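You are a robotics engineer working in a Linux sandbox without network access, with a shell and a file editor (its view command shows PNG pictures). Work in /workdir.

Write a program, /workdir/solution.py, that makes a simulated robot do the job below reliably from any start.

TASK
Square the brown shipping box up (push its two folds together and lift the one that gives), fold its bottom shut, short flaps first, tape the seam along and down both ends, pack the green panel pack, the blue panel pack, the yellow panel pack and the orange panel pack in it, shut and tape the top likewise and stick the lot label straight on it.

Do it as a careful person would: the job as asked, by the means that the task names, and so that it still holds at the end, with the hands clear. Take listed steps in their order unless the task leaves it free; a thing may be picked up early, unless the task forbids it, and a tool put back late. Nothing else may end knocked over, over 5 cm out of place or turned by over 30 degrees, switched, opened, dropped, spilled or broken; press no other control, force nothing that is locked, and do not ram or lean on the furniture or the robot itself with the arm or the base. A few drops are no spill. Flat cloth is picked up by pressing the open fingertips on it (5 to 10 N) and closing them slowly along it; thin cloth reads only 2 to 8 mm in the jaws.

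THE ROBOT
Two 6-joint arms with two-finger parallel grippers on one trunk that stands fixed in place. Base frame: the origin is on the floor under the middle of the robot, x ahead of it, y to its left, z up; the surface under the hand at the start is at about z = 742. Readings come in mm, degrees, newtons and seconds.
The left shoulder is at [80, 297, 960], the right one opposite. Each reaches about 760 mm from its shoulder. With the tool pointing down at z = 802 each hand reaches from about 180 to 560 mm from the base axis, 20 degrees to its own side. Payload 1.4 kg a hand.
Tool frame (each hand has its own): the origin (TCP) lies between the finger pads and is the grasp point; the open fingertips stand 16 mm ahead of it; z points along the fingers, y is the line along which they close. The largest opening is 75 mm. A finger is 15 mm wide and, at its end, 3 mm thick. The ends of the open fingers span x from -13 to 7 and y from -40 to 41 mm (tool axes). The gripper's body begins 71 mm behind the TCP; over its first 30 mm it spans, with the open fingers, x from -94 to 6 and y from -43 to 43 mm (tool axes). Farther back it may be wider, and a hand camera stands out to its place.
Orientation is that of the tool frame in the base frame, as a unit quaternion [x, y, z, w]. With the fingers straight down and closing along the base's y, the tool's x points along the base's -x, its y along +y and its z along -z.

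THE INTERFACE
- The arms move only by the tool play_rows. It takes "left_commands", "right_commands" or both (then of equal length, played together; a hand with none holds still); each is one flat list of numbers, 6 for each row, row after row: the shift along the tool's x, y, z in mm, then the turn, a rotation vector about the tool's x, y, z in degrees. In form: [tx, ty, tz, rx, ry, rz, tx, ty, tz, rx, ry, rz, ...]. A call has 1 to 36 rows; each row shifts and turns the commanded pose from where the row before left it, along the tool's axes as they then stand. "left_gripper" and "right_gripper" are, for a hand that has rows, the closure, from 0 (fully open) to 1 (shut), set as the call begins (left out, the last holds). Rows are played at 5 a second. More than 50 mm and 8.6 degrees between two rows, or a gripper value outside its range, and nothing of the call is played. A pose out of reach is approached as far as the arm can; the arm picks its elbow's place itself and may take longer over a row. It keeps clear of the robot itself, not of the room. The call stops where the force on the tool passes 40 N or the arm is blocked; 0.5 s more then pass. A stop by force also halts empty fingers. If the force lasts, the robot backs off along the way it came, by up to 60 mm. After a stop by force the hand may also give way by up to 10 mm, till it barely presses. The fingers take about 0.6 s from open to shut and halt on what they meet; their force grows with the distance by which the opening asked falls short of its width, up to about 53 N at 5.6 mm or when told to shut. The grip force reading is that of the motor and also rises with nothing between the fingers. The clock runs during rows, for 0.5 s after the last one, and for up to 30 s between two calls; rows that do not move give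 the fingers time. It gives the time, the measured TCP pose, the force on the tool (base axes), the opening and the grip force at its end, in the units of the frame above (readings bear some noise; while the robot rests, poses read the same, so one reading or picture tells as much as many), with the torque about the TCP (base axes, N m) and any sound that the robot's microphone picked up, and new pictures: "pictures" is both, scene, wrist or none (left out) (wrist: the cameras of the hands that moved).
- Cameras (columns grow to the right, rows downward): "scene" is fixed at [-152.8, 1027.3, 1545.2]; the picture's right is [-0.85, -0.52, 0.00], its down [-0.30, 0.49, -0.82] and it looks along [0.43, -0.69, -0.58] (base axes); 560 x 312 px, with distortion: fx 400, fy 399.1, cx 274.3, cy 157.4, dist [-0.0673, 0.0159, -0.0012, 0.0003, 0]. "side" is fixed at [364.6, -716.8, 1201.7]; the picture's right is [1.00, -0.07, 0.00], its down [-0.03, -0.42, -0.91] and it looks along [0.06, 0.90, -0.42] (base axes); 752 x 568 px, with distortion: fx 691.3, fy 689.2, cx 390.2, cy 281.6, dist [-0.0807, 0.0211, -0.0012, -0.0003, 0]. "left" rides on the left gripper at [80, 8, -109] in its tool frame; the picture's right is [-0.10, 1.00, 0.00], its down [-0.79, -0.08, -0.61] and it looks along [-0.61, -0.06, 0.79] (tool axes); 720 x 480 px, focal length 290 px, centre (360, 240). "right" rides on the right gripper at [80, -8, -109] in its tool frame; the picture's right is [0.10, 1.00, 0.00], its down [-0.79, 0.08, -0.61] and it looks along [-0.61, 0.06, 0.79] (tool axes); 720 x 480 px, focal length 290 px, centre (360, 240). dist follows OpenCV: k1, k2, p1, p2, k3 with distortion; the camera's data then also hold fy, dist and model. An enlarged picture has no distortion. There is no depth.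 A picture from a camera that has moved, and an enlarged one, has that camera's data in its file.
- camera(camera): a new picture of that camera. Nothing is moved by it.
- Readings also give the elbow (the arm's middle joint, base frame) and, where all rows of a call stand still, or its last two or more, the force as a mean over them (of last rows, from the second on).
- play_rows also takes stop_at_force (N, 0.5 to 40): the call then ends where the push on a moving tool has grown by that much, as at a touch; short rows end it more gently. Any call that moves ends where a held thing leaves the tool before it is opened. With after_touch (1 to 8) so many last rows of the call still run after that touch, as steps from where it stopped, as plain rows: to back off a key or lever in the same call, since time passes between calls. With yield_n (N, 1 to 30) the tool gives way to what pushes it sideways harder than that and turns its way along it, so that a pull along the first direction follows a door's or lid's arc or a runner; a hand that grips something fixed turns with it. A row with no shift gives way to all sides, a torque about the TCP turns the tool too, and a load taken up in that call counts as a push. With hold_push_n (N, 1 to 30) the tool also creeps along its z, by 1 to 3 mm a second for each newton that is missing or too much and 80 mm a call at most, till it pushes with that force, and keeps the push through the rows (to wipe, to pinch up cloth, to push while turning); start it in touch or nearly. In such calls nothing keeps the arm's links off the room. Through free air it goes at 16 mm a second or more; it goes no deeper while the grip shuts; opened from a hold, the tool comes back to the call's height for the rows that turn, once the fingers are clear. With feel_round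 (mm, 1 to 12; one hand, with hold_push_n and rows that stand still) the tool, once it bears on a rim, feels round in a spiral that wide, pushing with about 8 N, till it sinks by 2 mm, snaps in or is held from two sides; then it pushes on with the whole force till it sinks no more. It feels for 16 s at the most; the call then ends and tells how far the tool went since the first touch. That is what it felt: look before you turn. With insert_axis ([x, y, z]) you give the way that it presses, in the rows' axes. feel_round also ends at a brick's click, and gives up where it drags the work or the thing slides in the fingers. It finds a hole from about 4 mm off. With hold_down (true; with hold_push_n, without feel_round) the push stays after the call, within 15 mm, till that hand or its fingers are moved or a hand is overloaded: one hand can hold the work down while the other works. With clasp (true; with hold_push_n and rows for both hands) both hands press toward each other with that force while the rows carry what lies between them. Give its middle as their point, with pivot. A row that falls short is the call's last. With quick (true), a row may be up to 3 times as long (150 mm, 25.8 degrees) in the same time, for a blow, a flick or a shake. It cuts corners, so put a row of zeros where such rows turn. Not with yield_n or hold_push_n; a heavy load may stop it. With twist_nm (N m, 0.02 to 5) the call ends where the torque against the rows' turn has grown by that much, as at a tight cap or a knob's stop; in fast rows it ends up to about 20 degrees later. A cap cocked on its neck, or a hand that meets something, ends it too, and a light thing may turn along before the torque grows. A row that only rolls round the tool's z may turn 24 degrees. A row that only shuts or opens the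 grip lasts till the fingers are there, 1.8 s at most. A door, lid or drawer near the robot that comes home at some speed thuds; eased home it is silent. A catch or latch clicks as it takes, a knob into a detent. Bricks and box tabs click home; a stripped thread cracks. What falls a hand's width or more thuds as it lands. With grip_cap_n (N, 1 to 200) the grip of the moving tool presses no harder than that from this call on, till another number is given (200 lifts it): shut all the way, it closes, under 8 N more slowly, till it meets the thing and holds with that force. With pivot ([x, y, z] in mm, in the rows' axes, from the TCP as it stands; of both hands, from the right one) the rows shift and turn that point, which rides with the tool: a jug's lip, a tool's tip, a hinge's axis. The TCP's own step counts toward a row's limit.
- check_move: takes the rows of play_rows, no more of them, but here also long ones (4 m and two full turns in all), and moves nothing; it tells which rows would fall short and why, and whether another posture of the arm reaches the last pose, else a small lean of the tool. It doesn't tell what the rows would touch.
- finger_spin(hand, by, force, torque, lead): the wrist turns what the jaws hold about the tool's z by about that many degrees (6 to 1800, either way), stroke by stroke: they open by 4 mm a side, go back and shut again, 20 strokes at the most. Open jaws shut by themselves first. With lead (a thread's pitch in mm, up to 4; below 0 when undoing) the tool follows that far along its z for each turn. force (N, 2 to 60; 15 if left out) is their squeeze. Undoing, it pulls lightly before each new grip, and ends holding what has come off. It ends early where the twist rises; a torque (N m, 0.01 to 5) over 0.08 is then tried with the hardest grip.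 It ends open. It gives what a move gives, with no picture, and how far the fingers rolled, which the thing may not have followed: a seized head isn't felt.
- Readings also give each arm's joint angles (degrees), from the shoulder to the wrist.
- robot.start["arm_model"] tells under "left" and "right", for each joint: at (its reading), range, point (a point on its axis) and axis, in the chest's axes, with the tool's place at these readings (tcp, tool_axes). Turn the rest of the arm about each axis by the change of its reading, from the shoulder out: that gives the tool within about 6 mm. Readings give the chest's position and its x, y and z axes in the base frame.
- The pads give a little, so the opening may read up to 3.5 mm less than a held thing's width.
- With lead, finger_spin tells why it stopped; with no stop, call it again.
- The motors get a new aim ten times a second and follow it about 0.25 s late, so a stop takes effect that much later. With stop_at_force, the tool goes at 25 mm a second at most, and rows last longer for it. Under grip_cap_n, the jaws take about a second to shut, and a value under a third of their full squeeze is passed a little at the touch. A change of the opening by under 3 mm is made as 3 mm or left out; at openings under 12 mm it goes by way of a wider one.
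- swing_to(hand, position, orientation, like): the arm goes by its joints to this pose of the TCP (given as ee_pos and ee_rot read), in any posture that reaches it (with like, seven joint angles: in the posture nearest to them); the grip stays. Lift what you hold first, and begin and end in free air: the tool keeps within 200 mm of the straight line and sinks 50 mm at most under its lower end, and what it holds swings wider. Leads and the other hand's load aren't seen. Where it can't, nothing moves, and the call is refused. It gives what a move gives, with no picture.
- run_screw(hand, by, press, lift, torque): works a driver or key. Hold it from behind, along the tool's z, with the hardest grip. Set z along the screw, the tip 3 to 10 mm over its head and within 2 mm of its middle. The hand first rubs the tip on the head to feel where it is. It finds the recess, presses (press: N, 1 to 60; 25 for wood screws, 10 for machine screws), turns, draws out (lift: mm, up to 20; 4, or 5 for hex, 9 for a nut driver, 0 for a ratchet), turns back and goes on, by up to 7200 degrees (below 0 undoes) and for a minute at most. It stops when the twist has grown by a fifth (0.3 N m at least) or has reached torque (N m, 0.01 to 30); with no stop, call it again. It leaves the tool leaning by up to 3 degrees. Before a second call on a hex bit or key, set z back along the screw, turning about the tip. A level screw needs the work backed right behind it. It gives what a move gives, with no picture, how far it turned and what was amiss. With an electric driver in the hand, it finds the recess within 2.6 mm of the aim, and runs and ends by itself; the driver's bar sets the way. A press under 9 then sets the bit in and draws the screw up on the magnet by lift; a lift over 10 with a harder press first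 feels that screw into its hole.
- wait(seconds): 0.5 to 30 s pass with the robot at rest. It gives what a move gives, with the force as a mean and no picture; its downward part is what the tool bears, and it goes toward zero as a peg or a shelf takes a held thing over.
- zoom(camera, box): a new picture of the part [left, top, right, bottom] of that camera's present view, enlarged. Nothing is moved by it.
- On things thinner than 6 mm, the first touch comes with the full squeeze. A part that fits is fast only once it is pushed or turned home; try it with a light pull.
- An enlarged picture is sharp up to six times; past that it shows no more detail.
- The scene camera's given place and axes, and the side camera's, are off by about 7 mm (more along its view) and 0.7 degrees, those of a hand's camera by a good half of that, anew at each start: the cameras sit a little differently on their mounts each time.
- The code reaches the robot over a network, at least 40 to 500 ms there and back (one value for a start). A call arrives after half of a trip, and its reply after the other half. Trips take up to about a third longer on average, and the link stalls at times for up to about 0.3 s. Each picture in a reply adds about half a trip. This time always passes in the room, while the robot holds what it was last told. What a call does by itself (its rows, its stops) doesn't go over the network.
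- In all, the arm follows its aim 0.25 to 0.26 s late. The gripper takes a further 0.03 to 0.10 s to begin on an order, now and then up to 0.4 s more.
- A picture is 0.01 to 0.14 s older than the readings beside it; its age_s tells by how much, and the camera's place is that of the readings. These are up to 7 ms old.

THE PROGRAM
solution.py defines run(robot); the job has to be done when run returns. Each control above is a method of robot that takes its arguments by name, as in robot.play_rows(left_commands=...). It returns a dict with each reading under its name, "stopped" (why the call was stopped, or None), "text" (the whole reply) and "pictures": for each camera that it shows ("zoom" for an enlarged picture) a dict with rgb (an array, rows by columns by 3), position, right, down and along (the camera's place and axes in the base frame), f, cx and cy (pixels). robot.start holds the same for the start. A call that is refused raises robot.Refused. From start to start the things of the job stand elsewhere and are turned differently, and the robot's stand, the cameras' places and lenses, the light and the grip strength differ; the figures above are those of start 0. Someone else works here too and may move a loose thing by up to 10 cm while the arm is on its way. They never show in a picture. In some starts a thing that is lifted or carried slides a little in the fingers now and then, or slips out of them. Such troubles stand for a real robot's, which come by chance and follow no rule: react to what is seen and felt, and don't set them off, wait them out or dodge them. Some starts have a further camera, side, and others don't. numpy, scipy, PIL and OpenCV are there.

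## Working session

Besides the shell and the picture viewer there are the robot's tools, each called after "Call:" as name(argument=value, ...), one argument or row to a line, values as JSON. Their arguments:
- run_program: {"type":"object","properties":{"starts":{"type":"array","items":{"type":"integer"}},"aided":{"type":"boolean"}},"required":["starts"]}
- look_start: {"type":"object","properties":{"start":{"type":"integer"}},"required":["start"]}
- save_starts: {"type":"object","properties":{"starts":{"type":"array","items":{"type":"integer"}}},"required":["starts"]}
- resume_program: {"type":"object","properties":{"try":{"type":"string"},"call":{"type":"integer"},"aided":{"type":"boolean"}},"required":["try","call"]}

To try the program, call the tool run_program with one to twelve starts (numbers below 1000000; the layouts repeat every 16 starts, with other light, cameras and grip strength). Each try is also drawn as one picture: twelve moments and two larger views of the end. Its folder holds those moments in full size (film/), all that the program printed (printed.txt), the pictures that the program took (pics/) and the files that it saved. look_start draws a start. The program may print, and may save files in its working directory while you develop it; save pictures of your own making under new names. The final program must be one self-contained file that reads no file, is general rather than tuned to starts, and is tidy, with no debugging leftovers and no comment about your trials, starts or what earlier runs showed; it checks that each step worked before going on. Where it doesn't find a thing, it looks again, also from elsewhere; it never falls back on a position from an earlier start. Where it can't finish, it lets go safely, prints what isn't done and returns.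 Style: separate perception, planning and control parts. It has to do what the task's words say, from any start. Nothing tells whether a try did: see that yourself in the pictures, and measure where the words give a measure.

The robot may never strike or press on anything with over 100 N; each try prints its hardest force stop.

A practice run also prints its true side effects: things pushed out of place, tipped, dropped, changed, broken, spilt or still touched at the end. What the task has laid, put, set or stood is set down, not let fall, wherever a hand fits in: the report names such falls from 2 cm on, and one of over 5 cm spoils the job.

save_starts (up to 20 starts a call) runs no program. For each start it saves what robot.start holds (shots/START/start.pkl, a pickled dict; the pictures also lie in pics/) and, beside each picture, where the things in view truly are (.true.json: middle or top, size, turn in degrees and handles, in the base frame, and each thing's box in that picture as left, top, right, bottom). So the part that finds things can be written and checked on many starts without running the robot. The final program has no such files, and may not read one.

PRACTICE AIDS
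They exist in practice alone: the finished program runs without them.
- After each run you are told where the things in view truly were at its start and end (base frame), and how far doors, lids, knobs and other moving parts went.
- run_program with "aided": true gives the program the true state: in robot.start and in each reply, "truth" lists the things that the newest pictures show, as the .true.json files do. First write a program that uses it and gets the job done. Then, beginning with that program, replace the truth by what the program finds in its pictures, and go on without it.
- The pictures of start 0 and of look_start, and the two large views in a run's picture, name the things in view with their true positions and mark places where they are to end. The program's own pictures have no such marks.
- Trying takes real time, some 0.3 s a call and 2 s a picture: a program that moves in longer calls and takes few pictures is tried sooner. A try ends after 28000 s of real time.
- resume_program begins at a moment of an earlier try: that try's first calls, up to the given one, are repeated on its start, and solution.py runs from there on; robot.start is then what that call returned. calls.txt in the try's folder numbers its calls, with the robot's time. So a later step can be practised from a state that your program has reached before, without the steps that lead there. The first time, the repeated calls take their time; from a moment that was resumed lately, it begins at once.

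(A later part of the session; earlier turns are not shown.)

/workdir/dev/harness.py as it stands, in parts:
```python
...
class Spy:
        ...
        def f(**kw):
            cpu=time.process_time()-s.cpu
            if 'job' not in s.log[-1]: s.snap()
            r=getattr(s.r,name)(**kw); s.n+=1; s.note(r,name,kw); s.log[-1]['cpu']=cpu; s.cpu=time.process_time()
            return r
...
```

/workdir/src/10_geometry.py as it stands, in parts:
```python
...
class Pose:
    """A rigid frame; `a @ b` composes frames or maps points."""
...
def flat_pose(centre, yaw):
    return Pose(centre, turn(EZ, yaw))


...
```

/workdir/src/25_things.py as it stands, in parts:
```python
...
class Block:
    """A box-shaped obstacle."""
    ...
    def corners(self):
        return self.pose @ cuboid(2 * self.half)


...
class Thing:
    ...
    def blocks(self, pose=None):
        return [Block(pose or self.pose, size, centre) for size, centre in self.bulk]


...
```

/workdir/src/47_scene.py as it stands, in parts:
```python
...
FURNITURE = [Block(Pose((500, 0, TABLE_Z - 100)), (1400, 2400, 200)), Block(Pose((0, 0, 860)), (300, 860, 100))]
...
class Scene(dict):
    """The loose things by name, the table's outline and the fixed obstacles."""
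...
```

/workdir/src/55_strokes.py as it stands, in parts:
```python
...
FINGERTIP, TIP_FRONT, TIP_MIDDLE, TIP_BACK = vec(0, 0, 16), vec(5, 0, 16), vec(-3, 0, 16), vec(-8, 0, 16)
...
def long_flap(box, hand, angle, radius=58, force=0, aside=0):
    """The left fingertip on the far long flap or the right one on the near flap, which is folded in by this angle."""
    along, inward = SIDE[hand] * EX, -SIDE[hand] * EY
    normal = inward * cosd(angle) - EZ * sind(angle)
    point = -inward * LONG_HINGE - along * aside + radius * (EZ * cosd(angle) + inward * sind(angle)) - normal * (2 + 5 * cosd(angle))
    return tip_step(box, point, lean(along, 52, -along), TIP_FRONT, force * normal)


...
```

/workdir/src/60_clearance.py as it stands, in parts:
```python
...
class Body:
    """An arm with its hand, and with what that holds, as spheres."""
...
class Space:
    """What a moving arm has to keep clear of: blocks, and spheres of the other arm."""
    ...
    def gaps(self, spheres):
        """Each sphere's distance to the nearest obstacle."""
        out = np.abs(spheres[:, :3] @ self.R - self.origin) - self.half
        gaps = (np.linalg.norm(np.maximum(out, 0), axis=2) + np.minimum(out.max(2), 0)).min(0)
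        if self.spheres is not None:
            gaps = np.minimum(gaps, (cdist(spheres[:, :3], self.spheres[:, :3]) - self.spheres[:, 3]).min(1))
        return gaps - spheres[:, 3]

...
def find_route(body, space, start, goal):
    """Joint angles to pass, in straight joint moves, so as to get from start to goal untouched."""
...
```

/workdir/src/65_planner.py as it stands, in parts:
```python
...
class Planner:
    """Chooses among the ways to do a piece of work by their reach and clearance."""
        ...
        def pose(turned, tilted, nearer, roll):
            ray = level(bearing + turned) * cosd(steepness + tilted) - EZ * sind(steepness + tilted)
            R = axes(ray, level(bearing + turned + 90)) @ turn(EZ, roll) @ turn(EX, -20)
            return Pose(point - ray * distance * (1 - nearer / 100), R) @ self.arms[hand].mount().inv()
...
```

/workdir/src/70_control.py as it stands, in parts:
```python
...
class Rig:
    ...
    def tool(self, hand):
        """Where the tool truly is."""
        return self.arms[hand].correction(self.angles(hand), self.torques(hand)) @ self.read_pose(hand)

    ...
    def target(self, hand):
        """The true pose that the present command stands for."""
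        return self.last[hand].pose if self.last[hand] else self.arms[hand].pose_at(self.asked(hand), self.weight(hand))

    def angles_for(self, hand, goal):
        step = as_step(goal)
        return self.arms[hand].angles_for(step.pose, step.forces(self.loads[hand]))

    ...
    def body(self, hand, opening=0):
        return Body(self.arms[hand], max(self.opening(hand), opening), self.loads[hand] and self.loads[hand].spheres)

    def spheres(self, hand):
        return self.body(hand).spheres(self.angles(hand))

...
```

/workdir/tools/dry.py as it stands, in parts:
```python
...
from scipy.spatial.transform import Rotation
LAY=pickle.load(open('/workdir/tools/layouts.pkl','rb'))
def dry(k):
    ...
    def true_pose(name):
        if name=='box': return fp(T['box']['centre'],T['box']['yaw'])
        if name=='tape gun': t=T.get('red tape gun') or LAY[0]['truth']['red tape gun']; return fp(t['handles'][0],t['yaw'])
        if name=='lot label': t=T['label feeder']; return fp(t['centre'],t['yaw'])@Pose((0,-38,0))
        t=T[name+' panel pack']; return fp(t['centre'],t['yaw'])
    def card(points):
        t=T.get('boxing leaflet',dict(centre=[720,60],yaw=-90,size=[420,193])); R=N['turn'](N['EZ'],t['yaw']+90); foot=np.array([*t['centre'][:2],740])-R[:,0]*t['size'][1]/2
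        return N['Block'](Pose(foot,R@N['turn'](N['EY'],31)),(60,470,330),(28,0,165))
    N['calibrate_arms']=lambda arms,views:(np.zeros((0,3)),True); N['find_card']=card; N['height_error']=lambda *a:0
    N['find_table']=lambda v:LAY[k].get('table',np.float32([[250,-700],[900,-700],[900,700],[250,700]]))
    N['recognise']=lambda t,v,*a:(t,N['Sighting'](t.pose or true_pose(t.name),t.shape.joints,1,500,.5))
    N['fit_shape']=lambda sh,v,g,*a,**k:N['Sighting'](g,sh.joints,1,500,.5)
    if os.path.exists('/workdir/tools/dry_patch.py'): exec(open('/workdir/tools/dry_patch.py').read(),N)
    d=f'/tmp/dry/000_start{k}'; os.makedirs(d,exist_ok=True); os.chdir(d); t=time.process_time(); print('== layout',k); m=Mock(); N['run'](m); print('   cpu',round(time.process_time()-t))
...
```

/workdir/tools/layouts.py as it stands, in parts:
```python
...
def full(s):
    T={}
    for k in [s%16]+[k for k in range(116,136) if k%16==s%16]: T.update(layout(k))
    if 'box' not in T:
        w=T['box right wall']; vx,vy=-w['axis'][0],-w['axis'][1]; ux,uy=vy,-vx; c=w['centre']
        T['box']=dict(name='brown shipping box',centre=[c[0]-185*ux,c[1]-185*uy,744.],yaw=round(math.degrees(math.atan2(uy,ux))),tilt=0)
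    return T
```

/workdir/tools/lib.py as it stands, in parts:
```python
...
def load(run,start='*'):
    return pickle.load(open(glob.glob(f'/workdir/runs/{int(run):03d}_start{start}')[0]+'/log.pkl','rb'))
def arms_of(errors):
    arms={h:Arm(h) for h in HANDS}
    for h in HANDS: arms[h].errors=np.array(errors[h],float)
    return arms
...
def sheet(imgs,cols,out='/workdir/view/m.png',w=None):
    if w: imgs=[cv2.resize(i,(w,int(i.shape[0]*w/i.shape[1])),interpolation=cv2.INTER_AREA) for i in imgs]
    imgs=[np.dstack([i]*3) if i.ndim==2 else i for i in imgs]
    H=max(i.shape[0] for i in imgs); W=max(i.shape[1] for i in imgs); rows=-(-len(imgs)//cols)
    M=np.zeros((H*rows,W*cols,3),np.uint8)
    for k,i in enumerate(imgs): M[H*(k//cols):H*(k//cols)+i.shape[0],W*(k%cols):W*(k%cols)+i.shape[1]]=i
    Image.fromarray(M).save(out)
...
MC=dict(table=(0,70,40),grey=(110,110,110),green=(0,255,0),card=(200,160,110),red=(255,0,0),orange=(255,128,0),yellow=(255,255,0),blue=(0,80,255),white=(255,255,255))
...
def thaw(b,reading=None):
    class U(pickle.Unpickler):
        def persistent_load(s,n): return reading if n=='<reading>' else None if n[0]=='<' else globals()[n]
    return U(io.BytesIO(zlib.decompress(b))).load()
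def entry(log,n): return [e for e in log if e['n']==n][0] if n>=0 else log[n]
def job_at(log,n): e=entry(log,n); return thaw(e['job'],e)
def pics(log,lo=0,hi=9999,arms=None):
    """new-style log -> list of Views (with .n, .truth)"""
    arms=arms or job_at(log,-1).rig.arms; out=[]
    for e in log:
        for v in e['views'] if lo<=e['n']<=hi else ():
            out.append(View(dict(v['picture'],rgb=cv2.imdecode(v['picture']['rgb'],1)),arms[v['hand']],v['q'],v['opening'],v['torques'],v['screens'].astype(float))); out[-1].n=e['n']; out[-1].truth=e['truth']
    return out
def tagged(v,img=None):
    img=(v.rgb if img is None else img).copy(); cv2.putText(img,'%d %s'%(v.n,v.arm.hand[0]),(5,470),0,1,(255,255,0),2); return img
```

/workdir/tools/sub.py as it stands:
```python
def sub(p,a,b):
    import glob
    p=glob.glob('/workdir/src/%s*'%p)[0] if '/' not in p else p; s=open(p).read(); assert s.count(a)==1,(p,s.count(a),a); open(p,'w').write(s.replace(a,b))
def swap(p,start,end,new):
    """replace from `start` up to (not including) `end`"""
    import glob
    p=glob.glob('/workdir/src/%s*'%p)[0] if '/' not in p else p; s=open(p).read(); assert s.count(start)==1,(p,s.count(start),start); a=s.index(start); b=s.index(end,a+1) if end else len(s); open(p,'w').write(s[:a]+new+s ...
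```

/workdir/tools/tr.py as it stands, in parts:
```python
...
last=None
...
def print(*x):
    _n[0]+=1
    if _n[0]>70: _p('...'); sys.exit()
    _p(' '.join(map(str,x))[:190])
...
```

```bash
cd /workdir && cat > /tmp/a.py <<'E'
exec(open('/workdir/tools/lib.py').read())
for st in (37,33,38,40,34):
    L=load(67,st); n=[e['n'] for e in L if e['where'][-3:]==['fold_long','go','travel'] and 'right_commands' in e['args']][0]
    j=job_at(L,n-1); k=job_at(L,n); rig=j.rig; h='right'; arm=rig.arms[h]
    sp=Space(j.scene.blocks(),rig.spheres('left')); body=rig.body(h); q0=arm.angles_for(rig.target(h))[0]; q1=arm.angles_for(long_flap(j.scene['box'].pose,h,-18).pose)[0]
    r=find_route(body,sp,q0,q1); bs=Space(j.scene['box'].blocks())
    print(st,n,entry(L,n)['args'],q0,*r,entry(L,n-1)['truth']['box']['centre'],entry(L,n)['truth']['box']['centre'])
    at=q0
    for q in r:
        print('  ',[(int(g.min()),int(g.argmin())) for g in (bs.gaps(body.spheres(at+(q-at)*p)) for p in np.linspace(0,1,11))]); at=q
    print('  closed', bs.gaps(Body(arm,0).spheres(q1)).min(), len(body.radii))
E
python3 /tmp/a.py; python3 tools/tr.py 67 33 40 122 -h -t box,blue | grep -v "ov left" | head -50
```

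```text
37 122 {'right_gripper': 1.0, 'right_commands': 6} [ 31.3   3.7  82.9  66.3  79.6 -18.9] [ 37.6  -7.5 120.2  22.2  53.9 -34.2] [333.0, -18.0, 868.0] [308.0, -9.0, 868.0]
   [(45, 1), (36, 1), (28, 1), (20, 1), (13, 1), (6, 1), (0, 1), (-5, 1), (-11, 1), (-15, 1), (-20, 1)]
  closed 8.70583484399883 75
33 185 {'right_gripper': 1.0, 'right_commands': 6} [ 32.7   8.   79.6  68.1  77.9 -17.9] [ 36.7  -2.1 115.4  27.5  48.7 -39.6] [334.0, 1.0, 868.0] [306.0, 5.0, 868.0]
   [(41, 1), (33, 1), (25, 1), (17, 1), (10, 1), (4, 1), (-1, 1), (-7, 1), (-12, 1), (-16, 1), (-20, 1)]
  closed 8.666805495319567 75
38 111 {'right_gripper': 1.0, 'right_commands': 6} [ 30.8   4.   82.8  67.4  79.3 -20.5] [ 37.3  -7.8 120.5  22.9  53.7 -34.7] [332.0, -18.0, 868.0] [304.0, -8.0, 868.0]
   [(44, 1), (35, 1), (27, 1), (20, 1), (12, 1), (6, 1), (0, 1), (-5, 1), (-11, 1), (-16, 1), (-20, 1)]
  closed 8.702764937535754 75
40 103 {'right_gripper': 1.0, 'right_commands': 6} [ 28.6  -0.8  89.2  68.   75.7 -21.9] [ 35.8 -14.1 126.3  26.1  50.7 -35.2] [303.0, -35.0, 868.0] [276.0, -28.0, 868.0]
   [(41, 1), (33, 1), (26, 1), (18, 1), (11, 1), (5, 1), (0, 1), (-6, 1), (-11, 1), (-16, 1), (-20, 1)]
  closed 8.688562736996289 75
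34 218 {'right_gripper': 1.0, 'right_commands': 8} [ 24.6  -0.4  89.5  70.1  77.3 -25.4] [ 40.5 -13.3 102.9  54.1  79.3  -7. ] [ 34.7 -14.3 127.4  24.5  55.8 -31.1] [313.0, -50.0, 868.0] [313.0, -50.0, 868.0]
   [(40, 1), (41, 1), (42, 1), (44, 1), (45, 1), (46, 1), (47, 1), (48, 1), (49, 1), (50, 1), (51, 1)]
   [(51, 1), (43, 1), (34, 1), (27, 1), (19, 1), (11, 1), (4, 1), (-2, 1), (-8, 1), (-14, 1), (-20, 1)]
  closed 8.718918234479842 75
40 84s watch_box>go>travel R  r[381,-89,936] F[-3,-1,0] w75.0 box(466,70,744)y-109 t0 w2 B0/-0/0/0 T0/-0/0/0 blue(492,295,760)y-14 t0
42 84s square>see_box>watch_box    
       see box [464.   69.4 742.2] -109.1 [2.] share 0.98 doubt 0.71 | need grip the orange pack 9.65
45 92s move_pack>take_pack>take    
       see orange [ 398.1 -230.8  779.6] 169.7 [] share 1.0 doubt 1.13
50 102s move_pack>take_pack>take R  r[399,-227,833] F[0,0,1] w16.1  stopped:stopped in row 7 (right hand): the held thing left the tool; the comma
       PRINT Trying again: a move was stopped in row 7 (right hand): the held thing left the tool.
51 104s square>make_room>back_off LR  l[372,95,984] F[2,0,1] w75.0 r[386,-230,880] F[0,0,-1] w0.0 
       need put the orange aside 20.0
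55 107s move_pack>set_down>check_load    
       conf [ 343.4 -280.7  836.1] 139.6 [] share 0.2 doubt 5.81 | load [ 4.  0. -4.] [ 35.5  14.9 173.8]
62 116s make_room>move_pack>set_down    
       see orange [ 393.1 -225.8  779.8] -10.9 [] share 1.0 doubt 1.32
66 121s square>perform>confirm_box    
       conf [464.8  72.3 743.1] -109.7 [2.] share 0.91 doubt 0.59
67 129s square>perform LR  l[403,127,792] F[-1,1,-1] w0.0 r[421,-87,793] F[1,0,-1] w0.0 box(431,91,744)y-86 t0 w2 B0/-0/0/0 T0/-0/0/0 blue(492,295,760)y-14 t0
72 134s square>see_box>watch_box    
       see box [427.4  93.2 742.3] -86.7 [2.4] share 0.97 doubt 0.62 | need grip the blue pack 5.16
75 138s move_pack>take_pack>take    
       see blue [490.5 294.6 780.6] 166.2 [] share 1.0 doubt 1.22
79 145s take_pack>take>grip L  l[489,295,773] F[-2,0,0] w45.1 box(431,91,744)y-86 t0 w2 B0/-0/0/0 T0/-0/0/0 blue(493,295,760)y-13 t0
80 147s move_pack>take_pack>take L  l[482,296,827] F[0,0,-3] w45.1 box(431,91,744)y-86 t0 w2 B0/-0/0/0 T0/-0/0/0 blue(486,295,813)y-13 t1
       need put the blue aside 20.0
81 151s set_down>go>travel L  l[555,285,836] F[-6,0,-1] w45.1 box(431,91,744)y-86 t0 w2 B0/-0/0/0 T0/-0/0/0 blue(556,281,822)y-92 t1
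83 152s move_pack>set_down>check_load    
       conf [554.7 279.7 839.2] 88.1 [] share 0.61 doubt 2.43 | load [ 5.3 -0.2 -4.3] [  1.4   0.1 179.8]
84 154s make_room>move_pack>set_down L  l[557,286,792] F[-1,0,0] w45.1 box(431,91,744)y-86 t0 w2 B0/-0/0/0 T0/-0/0/0 blue(558,282,777)y-92 t1
85 156s make_room>move_pack>set_down L  l[557,287,782] F[0,1,-1] w45.1 box(431,91,744)y-86 t0 w2 B0/-0/0/0 T0/-0/0/0 blue(557,282,767)y-92 t1
86 156s set_down>release>shift L  l[556,287,779] F[-1,1,-1] w45.1 box(431,91,744)y-86 t0 w2 B0/-0/0/0 T0/-0/0/0 blue(556,282,764)y-92 t0
87 158s set_down>release>grip L  l[557,287,779] F[1,0,-1] w66.1 box(431,91,744)y-86 t0 w2 B0/-0/0/0 T0/-0/0/0 blue(556,282,761)y-92 t1
90 160s make_room>move_pack>set_down    
       see blue [554.3 281.8 779.9] 88.4 [] share 0.91 doubt 1.21
94 168s square>push_folds>confirm_box    
       conf [426.8  92.1 744. ] -86.2 [1.6] share 0.94 doubt 0.81
96 173s square>push_folds>feel_height R  r[431,-5,774] F[-1,-1,5] w0.0 
       ov right -0.8
100 180s square>push_folds LR  l[415,214,758] F[-1,0,-1] w0.0 r[441,-170,769] F[0,0,0] w0.0 box(431,93,744)y-87 t0 w2 B0/-0/0/0 T0/-0/0/0 blue(556,282,761)y-92 t1
101 182s square>push_folds LR  l[415,211,759] F[0,5,0] w0.0 r[442,-166,770] F[1,-6,0] w0.0 box(431,95,744)y-87 t0 w2 B0/-0/0/0 T0/-0/0/0 blue(556,282,761)y-92 t1
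       overshoot left 0.11
       overshoot right 4.61
       overshoot left 0.11
       overshoot right 4.61
102 186s square>push_folds LR  l[414,187,769] F[4,1,-1] w0.0 r[435,-119,852] F[0,0,-1] w0.0 box(431,71,744)y-85 t0 w2 B0/0/0/0 T0/-0/0/0 blue(556,282,761)y-92 t1
       overshoot left 24.53
       overshoot right 36.39
       overshoot left 24.53
       overshoot right 36.39
104 192s square>push_folds LR  l[412,223,786] F[-2,0,-1] w0.0 r[441,-182,793] F[-1,0,-1] w0.0 box(431,70,744)y-86 t0 w2 B0/0/0/0 T0/-0/0/0 blue(556,282,761)y-92 t1
106 193s square>push_folds>confirm_box    
       conf [427.1  70.6 744.1] -85.1 [1.4] share 0.99 doubt 0.78 | PRINT Trying again: the box has moved.
```

```bash
cd /workdir && cat > tools/sq.py <<'E'
exec(open('/workdir/tools/lib.py').read())
for d in sorted(glob.glob('/workdir/runs/%03d_*'%int(sys.argv[1]))):
    L=pickle.load(open(d+'/log.pkl','rb')); o=d.split('start')[1]
    for e in L:
        if e['where'][-1:]==['feel_height'] and e['say']: err=-float(e['say'][0].split()[-1]); o+='\n   err %.1f'%err
        if e['where'][-1:]==['push_folds'] and e['say']:
            g=job_at(L,e['n']).rig; F=np.linalg.norm(g.last['right'].push) if g.last['right'] else 0; ov=[float(s.split()[-1]) for s in e['say'][:2] if s.startswith('over')]
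            if F<6: o+=' || zr %.1f zl %.1f'%((g.tool('right')@TIP_MIDDLE)[2]-742-err,(g.tool('left')@TIP_MIDDLE)[2]-742)
            o+=' F%.0f(%s)w%.0f'%(F,','.join('%.0f'%x for x in ov),e['truth']['box right wall']['now'])
    print(o)
E
python3 tools/sq.py 67; python3 tools/tr.py 67 34 @4 @5 -t box,gun | cut -c1-160;  python3 tools/tr.py 67 39 @1 @1 -t feeder | grep feeder
```

```text
33
   err 0.8 F8(0,5)w2 || zr 93.0 zl 15.1 F4(25,36)w2
   err 1.0 F8(1,4)w2 F11(1,-7)w2 F7(1,-3)w14
34
   err 2.0 F8(1,3)w2 || zr 91.8 zl 10.5 F4(30,31)w2
   err 2.0 F8(1,3)w2 || zr 91.2 zl 9.3 F4(28,31)w2
   err 2.2 F8(3,2)w2 F11(3,-9)w2 F7(4,10)w36
35
36
   err -1.8 F8(2,6)w2 F11(0,-5)w2 F14(1,-4)w2 F7(2,4)w24
37
   err -1.1 F8(2,4)w2 F11(2,-6)w2 F7(3,12)w35
38
   err -0.7 F8(2,5)w2 F11(2,-7)w4 F7(3,10)w34
39
   err 1.1 F8(-7,21)w2 || zr 91.8 zl 14.4 F4(30,32)w2
   err 1.0 F8(1,4)w2 F11(0,-8)w2 F14(0,-5)w12 F7(3,20)w42
40
   err 1.0 F8(3,3)w2 F11(2,-8)w2 F7(4,10)w36
225 438s let_flaps_go>see_box>watch_box    mid(388,-62,868)y-94 t90 w87 B92/92/48/48 T1/0/0/1 gun(536,-428,769)y61 t0
       see box [386.3 -62.2 919.5] -93.7 [ 1.4 79.5 76.2 53.5 46.3] share 0.92 doubt 1.04
       STEP 4 tape the bottom
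       need turn the box 12.17
229 448s turn_box>perform>confirm_box    
       conf [386.3 -62.2 920.3] -93.6 [ 0.7 71.4 74.  45.2 47.1] share 0.9 doubt 0.96
230 453s tape>turn_box>perform LR   mid(378,-62,868)y-49 t90 w87 B92/92/48/48 T1/0/0/1 gun(536,-428,769)y61 t0
234 460s turn_box>see_box>watch_box    
       see box [376.8 -59.7 919.6] -47.9 [ 0.4 70.2 78.1 46.2 48.2] share 1.0 doubt 0.83
237 467s tape>take    
       see tape gun [ 536.6 -429.1  769.4] 61.6 [] share 0.98 doubt 1.36
241 475s tape>take R   mid(378,-62,868)y-49 t90 w87 B92/92/48/48 T1/0/0/1 gun(534,-431,823)y61 t1
242 477s tape>shift R   mid(378,-62,868)y-49 t90 w87 B92/92/48/48 T1/0/0/1 gun(535,-431,923)y61 t1
245 478s tape>see_box>watch_box    
       see box [377.1 -60.1 919. ] -47.8 [ 0.  65.1 78.6 46.7 47.1] share 1.0 doubt 1.38 | need hold the box for taping 19.49
247 485s tape>lay_tape L   mid(378,-62,868)y-49 t90 w87 B92/92/90/90 T1/0/0/1 gun(535,-431,923)y61 t1
248 487s tape>lay_tape>grip L   mid(382,-61,868)y-49 t90 w87 B92/92/90/90 T1/0/-0/1 gun(535,-431,923)y61 t1
249 495s lay_tape>go>travel R   mid(382,-61,868)y-49 t90 w87 B92/92/90/90 T1/0/-0/1 gun(487,-234,1268)y42 t105
250 497s lay_tape>go>travel R   mid(382,-61,868)y-49 t90 w87 B92/92/90/90 T1/0/-0/1 gun(518,-230,1098)y121 t92
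252 498s tape>lay_tape>check_load    
       conf [ 522.3 -226.9 1098.3] 132.3 [] share 0.94 doubt 4.25 | load [45.  0.  0.] [  0.  -0. 180.]
253 501s tape>lay_tape>roll_on R   mid(382,-61,868)y-49 t90 w87 B92/92/90/90 T1/0/-0/1 gun(504,-214,1095)y123 t91
       ov right -4.07
254 504s tape>lay_tape>roll_on R   mid(382,-61,868)y-49 t90 w87 B92/92/90/90 T1/0/-0/1 gun(506,-215,1127)y125 t91
255 508s tape>lay_tape>roll_on R   mid(382,-61,868)y-49 t90 w87 B92/92/90/90 T1/0/-0/1 gun(489,-195,1160)y118 t92
       ov right -7.35
256 511s tape>lay_tape>roll_on R   mid(382,-61,868)y-49 t90 w87 B92/92/90/90 T1/0/-0/1 gun(438,-140,1165)y108 t91
257 513s tape>lay_tape L   mid(382,-61,868)y-49 t90 w87 B92/92/90/90 T1/0/-0/1 gun(439,-140,1165)y109 t91
258 517s lay_tape>go>travel L   mid(382,-61,868)y-49 t90 w87 B92/92/90/90 T1/0/-0/2 gun(439,-140,1165)y109 t91
259 520s tape>lay_tape L   mid(382,-61,868)y-49 t90 w87 B92/92/90/90 T1/0/-0/2 gun(438,-140,1165)y110 t91
260 528s tape>lay_tape R   mid(382,-61,868)y-49 t90 w87 B92/92/90/90 T1/0/-0/2 gun(240,83,1140)y-46 t92
261 530s tape>lay_tape R   mid(382,-61,868)y-49 t90 w87 B92/92/90/90 T1/0/-0/2 gun(228,96,1137)y-46 t92
262 534s tape>lay_tape>roll_on R   mid(382,-61,868)y-49 t90 w87 B92/92/90/90 T1/0/-0/2 gun(190,140,1085)y-47 t92
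       ov right 2.25
263 539s tape>lay_tape>roll_on R   mid(382,-61,868)y-49 t90 w87 B92/92/90/90 T1/0/-0/2 gun(202,126,1082)y-46 t92
264 542s tape>lay_tape L   mid(382,-62,868)y-49 t90 w87 B92/92/90/90 T1/0/-0/2 gun(202,126,1082)y-46 t92
266 546s tape>lay_tape R   mid(382,-62,868)y-49 t90 w87 B92/92/90/90 T1/0/-0/2 gun(200,130,1170)y-46 t92
267 554s set_down>go>travel R   mid(382,-62,868)y-49 t90 w87 B92/92/90/90 T1/0/-0/2 gun(608,-344,898)y91 t21
268 556s set_down>go>travel R   mid(382,-62,868)y-49 t90 w87 B92/92/90/90 T1/0/0/2 gun(539,-425,832)y61 t1
270 557s tape>set_down>check_load    
       conf [ 540.2 -426.   831.7] 61.8 [] share 0.93 doubt 4.51 | load [45.  0.  0.] [  0.  -0. 180.]
271 559s tape>set_down R   mid(382,-62,868)y-49 t90 w87 B92/92/90/90 T1/0/0/2 gun(541,-426,786)y61 t1
272 561s tape>set_down R   mid(382,-62,868)y-49 t90 w87 B92/92/90/90 T1/0/0/2 gun(541,-426,777)y61 t1
273 562s set_down>release>shift R   mid(382,-62,868)y-49 t90 w87 B92/92/90/90 T1/0/0/2 gun(538,-426,771)y61 t1
274 563s set_down>release>grip R   mid(382,-62,868)y-49 t90 w87 B92/92/90/90 T1/0/0/2 gun(538,-426,769)y61 t0
277 565s tape>set_down    
       see tape gun [ 538.9 -426.7  769.2] 61.6 [] share 0.95 doubt 1.35
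281 575s tape>watch_box    
       see box [381.9 -59.5 919.5] -48.4 [ 1.3 90.  90.  91.9 90.4] share 0.99 doubt 0.5
       STEP 5 turn the box upright
       need turn the box 18.45
285 587s turn_box>perform>confirm_box    
       conf [382.8 -60.5 920. ] -48.7 [ 1.7 90.  90.  89.4 89.9] share 0.91 doubt 0.66
286 592s flip>turn_box>perform LR   mid(370,-60,868)y-98 t90 w87 B92/92/90/90 T1/0/0/2 gun(538,-426,769)y61 t0
290 602s turn_box>see_box>watch_box    
       see box [369.8 -60.3 919.6] -97.3 [ 1.9 90.  90.  92.  90.7] share 0.97 doubt 0.76 | PRINT Trying again: there is no room or reach to turn the box over.
291 605s back_off LR   
       PRINT Trying again: there is no room or reach to turn the box over.
292 606s back_off LR   
       
       PRINT EXC step 5 Setback('there is no room or reach to turn the box over')
       PRINT ['persist:1633', 'flip:1949', 'move_box:1928', 'w:2219', 'need:1217']
38 77s survey>look_around>look R   feeder(529,224,777)y-74 t0
```

```bash
cd /workdir && python3 - <<'E'
exec(open('tools/sub.py').read())
sub('/workdir/tools/sq.py',"g=job_at(L,e['n']).rig;","g=job_at(L,e['n']-1).rig; g.reading=e; g.aim=job_at(L,e['n']).rig.aim;")
sub('/workdir/tools/sq.py',"e['truth']['box right wall']['now'])","e['truth']['box right wall']['now'])+'y%.0f'%e['truth']['box inside']['top'][1]")
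E
python3 tools/sq.py 67;  python3 tools/tr.py 67 39 @1 @1 -t 'lot label' | grep "label(" | cut -c1-160; cat > /tmp/a.py <<'E'
exec(open('/workdir/tools/lib.py').read())
L=load(67,34); V=pics(L,281,290); print([v.n for v in V]); V=pics(L,279,290); sheet([tagged(v) for v in V],2,w=600)
E
python3 /tmp/a.py
```

```text
33
   err 0.8 || zr 10.8 zl 4.6 F5(0,5)w2y93 F8(25,36)w2y68
   err 1.0 || zr 9.4 zl 2.6 F5(1,4)w2y72 F8(1,-7)w2y88 F11(1,-3)w14y83
34
   err 2.0 || zr 10.7 zl 2.8 F5(1,3)w2y25 F8(30,31)w2y-6
   err 2.0 || zr 10.3 zl 3.0 F5(1,3)w2y0 F8(28,31)w2y-28
   err 2.2 || zr 9.0 zl 2.8 F5(3,2)w2y-26 F8(3,-9)w2y-9 F11(4,10)w36y-27
35
36
   err -1.8 || zr 9.0 zl 1.7 F5(2,6)w2y-55 F8(0,-5)w2y-38 F11(1,-4)w2y-37 F14(2,4)w24y-50
37
   err -1.1 || zr 9.0 zl 2.4 F5(2,4)w2y29 F8(2,-6)w2y46 F11(3,12)w35y29
38
   err -0.7 || zr 8.0 zl 2.1 F5(2,5)w2y-8 F8(2,-7)w4y8 F11(3,10)w34y-9
39
   err 1.1 || zr 15.7 zl 1.9 F5(-7,21)w2y-54 F8(30,32)w2y-91
   err 1.0 || zr 10.2 zl 2.9 F5(1,4)w2y-58 F8(0,-8)w2y-42 F11(0,-5)w12y-48 F14(3,20)w42y-60
40
   err 1.0 || zr 9.3 zl 1.6 F5(3,3)w2y-38 F8(2,-8)w2y-21 F11(4,10)w36y-39
38 77s survey>look_around>look R   lot label(493,214,815)y-74 t0
[284, 284, 289, 289]
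```

View /workdir/view/m.png

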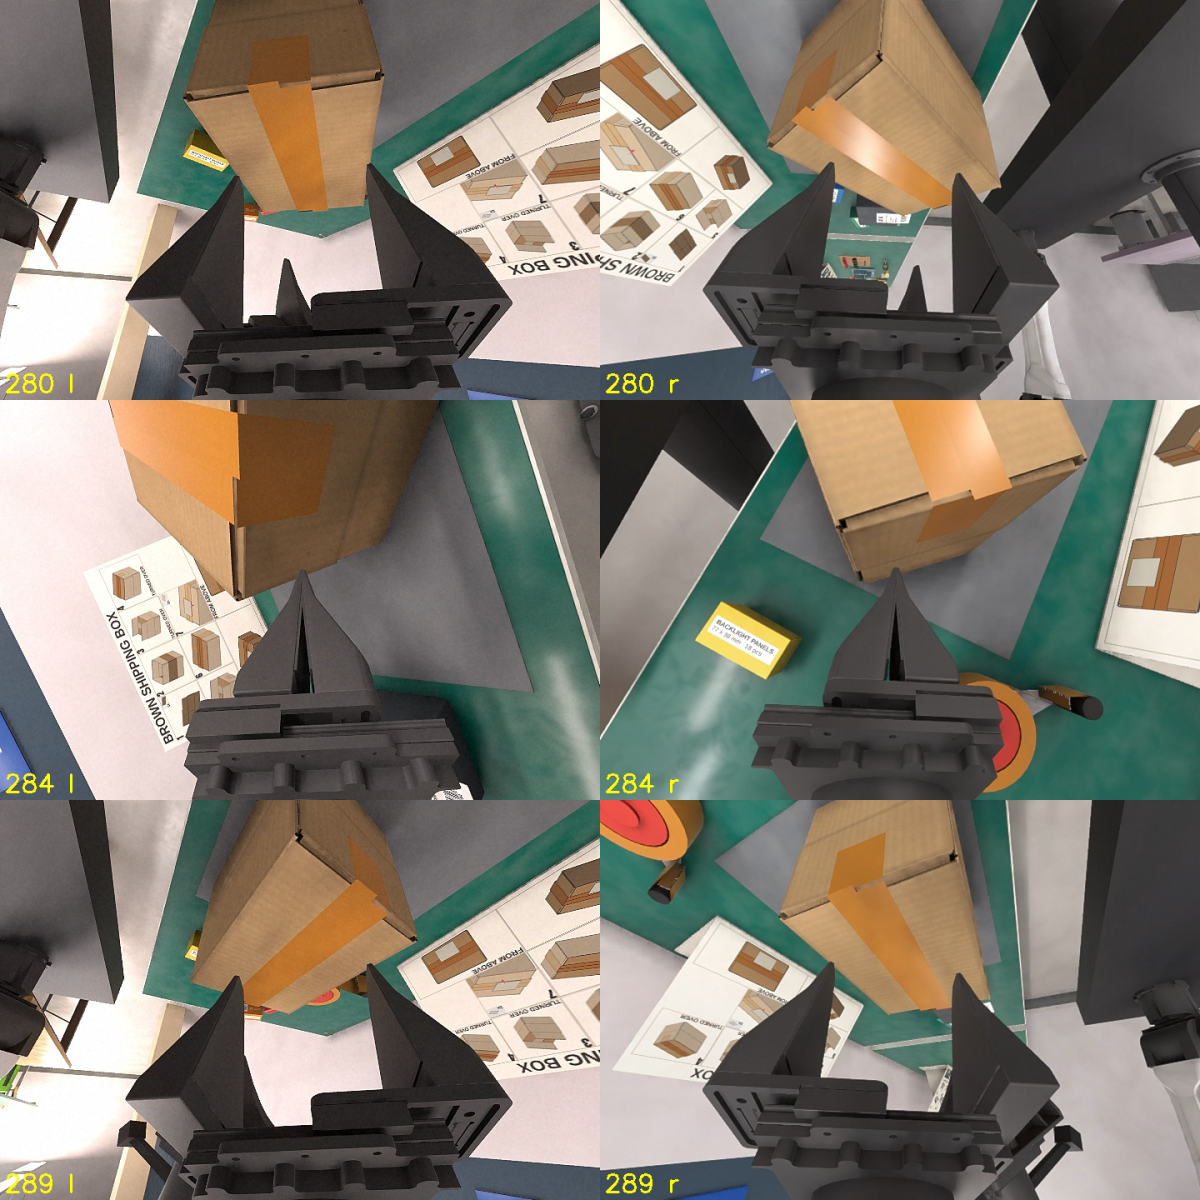

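```bash
cd /workdir && cat > tools/uplay.py <<'E'
exec(open('/workdir/tools/lib.py').read())
LAY=pickle.load(open('/workdir/tools/layouts.pkl','rb'))
for run in sys.argv[1:]:
  for d in sorted(glob.glob('/workdir/runs/%03d_*'%int(run))):
    L=pickle.load(open(d+'/log.pkl','rb')); k=int(d.split('start')[1])%16
    es=[e for e in L if any(s.startswith('need work') for s in e['say'])]
    if not es: print(k,'no survey'); e=[e for e in L if e['step']==0][-1]; LAY[k]['truth'].update(e['truth']); continue
    e=es[0]; j=thaw(e['job'],e); c=j.scene.fixed[2]
    LAY[k]['truth'].update(e['truth']); LAY[k].update(table=j.scene.table,card=(c.pose.p,c.pose.R,c.half),errors={h:a.errors for h,a in j.rig.arms.items()} if np.any(j.rig.arms['left'].errors) and np.any(j.rig.arms['right'].errors) else {h:a.errors for h,a in job_at(L,e['n']-1).rig.arms.items()},seen={n:(t.pose.p,t.pose.yaw) for n,t in j.scene.items()})
    foot=c.pose@(-28,0,-165); print(k,'card',foot[:2],round(c.pose.yaw),'table',j.scene.table.min(0),j.scene.table.max(0),'spot',j.spot and j.spot.p[:2],[s for s in e['say'] if s.startswith('need work')])
pickle.dump(LAY,open('/workdir/tools/layouts.pkl','wb'))
E
python3 tools/uplay.py 61 62 67; python3 - <<'E'
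exec(open('/workdir/tools/sub.py').read())
p='/workdir/tools/dry.py'
sub(p,"        if name=='box': return","        if 'seen' in LAY[k]: return fp(*LAY[k]['seen'][name])\n        if name=='box': return")
sub(p,"    def card(points):\n","    def card(points):\n        if 'card' in LAY[k]: p,R,half=LAY[k]['card']; return N['Block'](Pose(p,R),2*half)\n")
sub(p,"    N['calibrate_arms']=lambda arms,views:(np.zeros((0,3)),True);","    def cal(arms,views):\n        for h,e in LAY[k].get('errors',{}).items(): arms[h].errors=e.copy()\n        return np.zeros((0,3)),True\n    N['calibrate_arms']=cal;")
E
cat > tools/plan.py <<'E'
exec(open('/workdir/tools/lib.py').read())
LAY=pickle.load(open('/workdir/tools/layouts.pkl','rb'))
def planner(k):
    l=LAY[k]; s=Scene(); p,R,half=l['card']; s.fixed=FURNITURE+[Block(Pose(p,R),2*half)]; s.table=l['table']
    for n,(p,y) in l['seen'].items(): s[n].pose=flat_pose(p,y)
    return Planner(arms_of(l['errors']),s)
def chart(s,title='',spheres=None,extra=(),res=3.6):
    im=np.full((int(720/res),int(1440/res),3),255,np.uint8); px=lambda P:np.round(np.column_stack([640-np.asarray(P)[:,1],800-np.asarray(P)[:,0]])/res).astype(np.int32)
    cv2.fillConvexPoly(im,px(s.table),(205,235,215))
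    for x in range(100,800,100): im[px([(x,0)])[0,1],::4]=120
    for y in range(-700,601,100): im[::4,px([(0,y)])[0,0]]=120 if y else 0
    for x in spheres if spheres is not None else (): cv2.circle(im,tuple(px([x])[0].tolist()),int(x[3]/res),(255,150,255),1)
    c=s.fixed[2]; cv2.polylines(im,[px(c.pose@np.array([(-28,-235,-165),(-28,235,-165)]))],False,(0,0,0),2)
    for n,t in s.items():
        for b in t.blocks() if t.pose else (): cv2.fillConvexPoly(im,cv2.convexHull(px(b.corners())),{'box':MC['card'],'tape gun':(255,0,0),'lot label':(90,90,90),**MC}[n])
    for b in extra: cv2.polylines(im,[cv2.convexHull(px(b.corners()))],True,(0,0,255),1)
    cv2.putText(im,str(title),(3,15),0,.5,(0,0,0)); return im
E
cat > /tmp/a.py <<'E'
exec(open('/workdir/tools/plan.py').read())
sheet([chart(planner(k).scene,k) for k in range(16) if 'card' in LAY[k]],3)
E
python3 /tmp/a.py
```

```text
9 no survey
10 no survey
11 no survey
12 no survey
13 card [617.8  -2.7] 5 table [ 172. -732.] [856. 564.] spot [395. -40.] ['need work on the box 5.82']
14 no survey
15 card [699.7 -24.7] 1 table [ 200. -700.] [876. 608.] spot [410. -20.] ['need work on the box 11.64']
0 card [640.8  88.4] 6 table [ 184. -612.] [876. 732.] spot [410.   0.] ['need work on the box 8.62']
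15 card [700.5 -33.6] 2 table [ 200. -704.] [876. 612.] spot [410. -20.] ['need work on the box 11.62']
0 card [642.3  80.5] 6 table [ 184. -612.] [876. 736.] spot [410.   0.] ['need work on the box 8.62']
1 card [654.5  33.6] 4 table [ 172. -616.] [876. 688.] spot [410.   0.] ['need work on the box 11.71']
2 card [709.7  70. ] 1 table [ 192. -656.] [876. 676.] spot [380. -60.] ['need work on the box -1.72']
3 no survey
4 card [645.9 -37.8] -7 table [ 180. -760.] [876. 528.] spot [395. -60.] ['need work on the box -3.15']
5 card [653.5  88.8] 13 table [ 176. -692.] [876. 648.] spot [410. -20.] ['need work on the box 8.45']
6 card [684.1 -26.8] -3 table [ 156. -748.] [876. 596.] spot [410. -20.] ['need work on the box 11.42']
7 card [666.4 -92.2] -10 table [ 184. -832.] [876. 492.] spot [380.   0.] ['need work on the box -14.29']
8 card [580.5  -6.3] -4 table [ 152. -756.] [876. 576.] spot [380. -40.] ['need work on the box -6.39']
```

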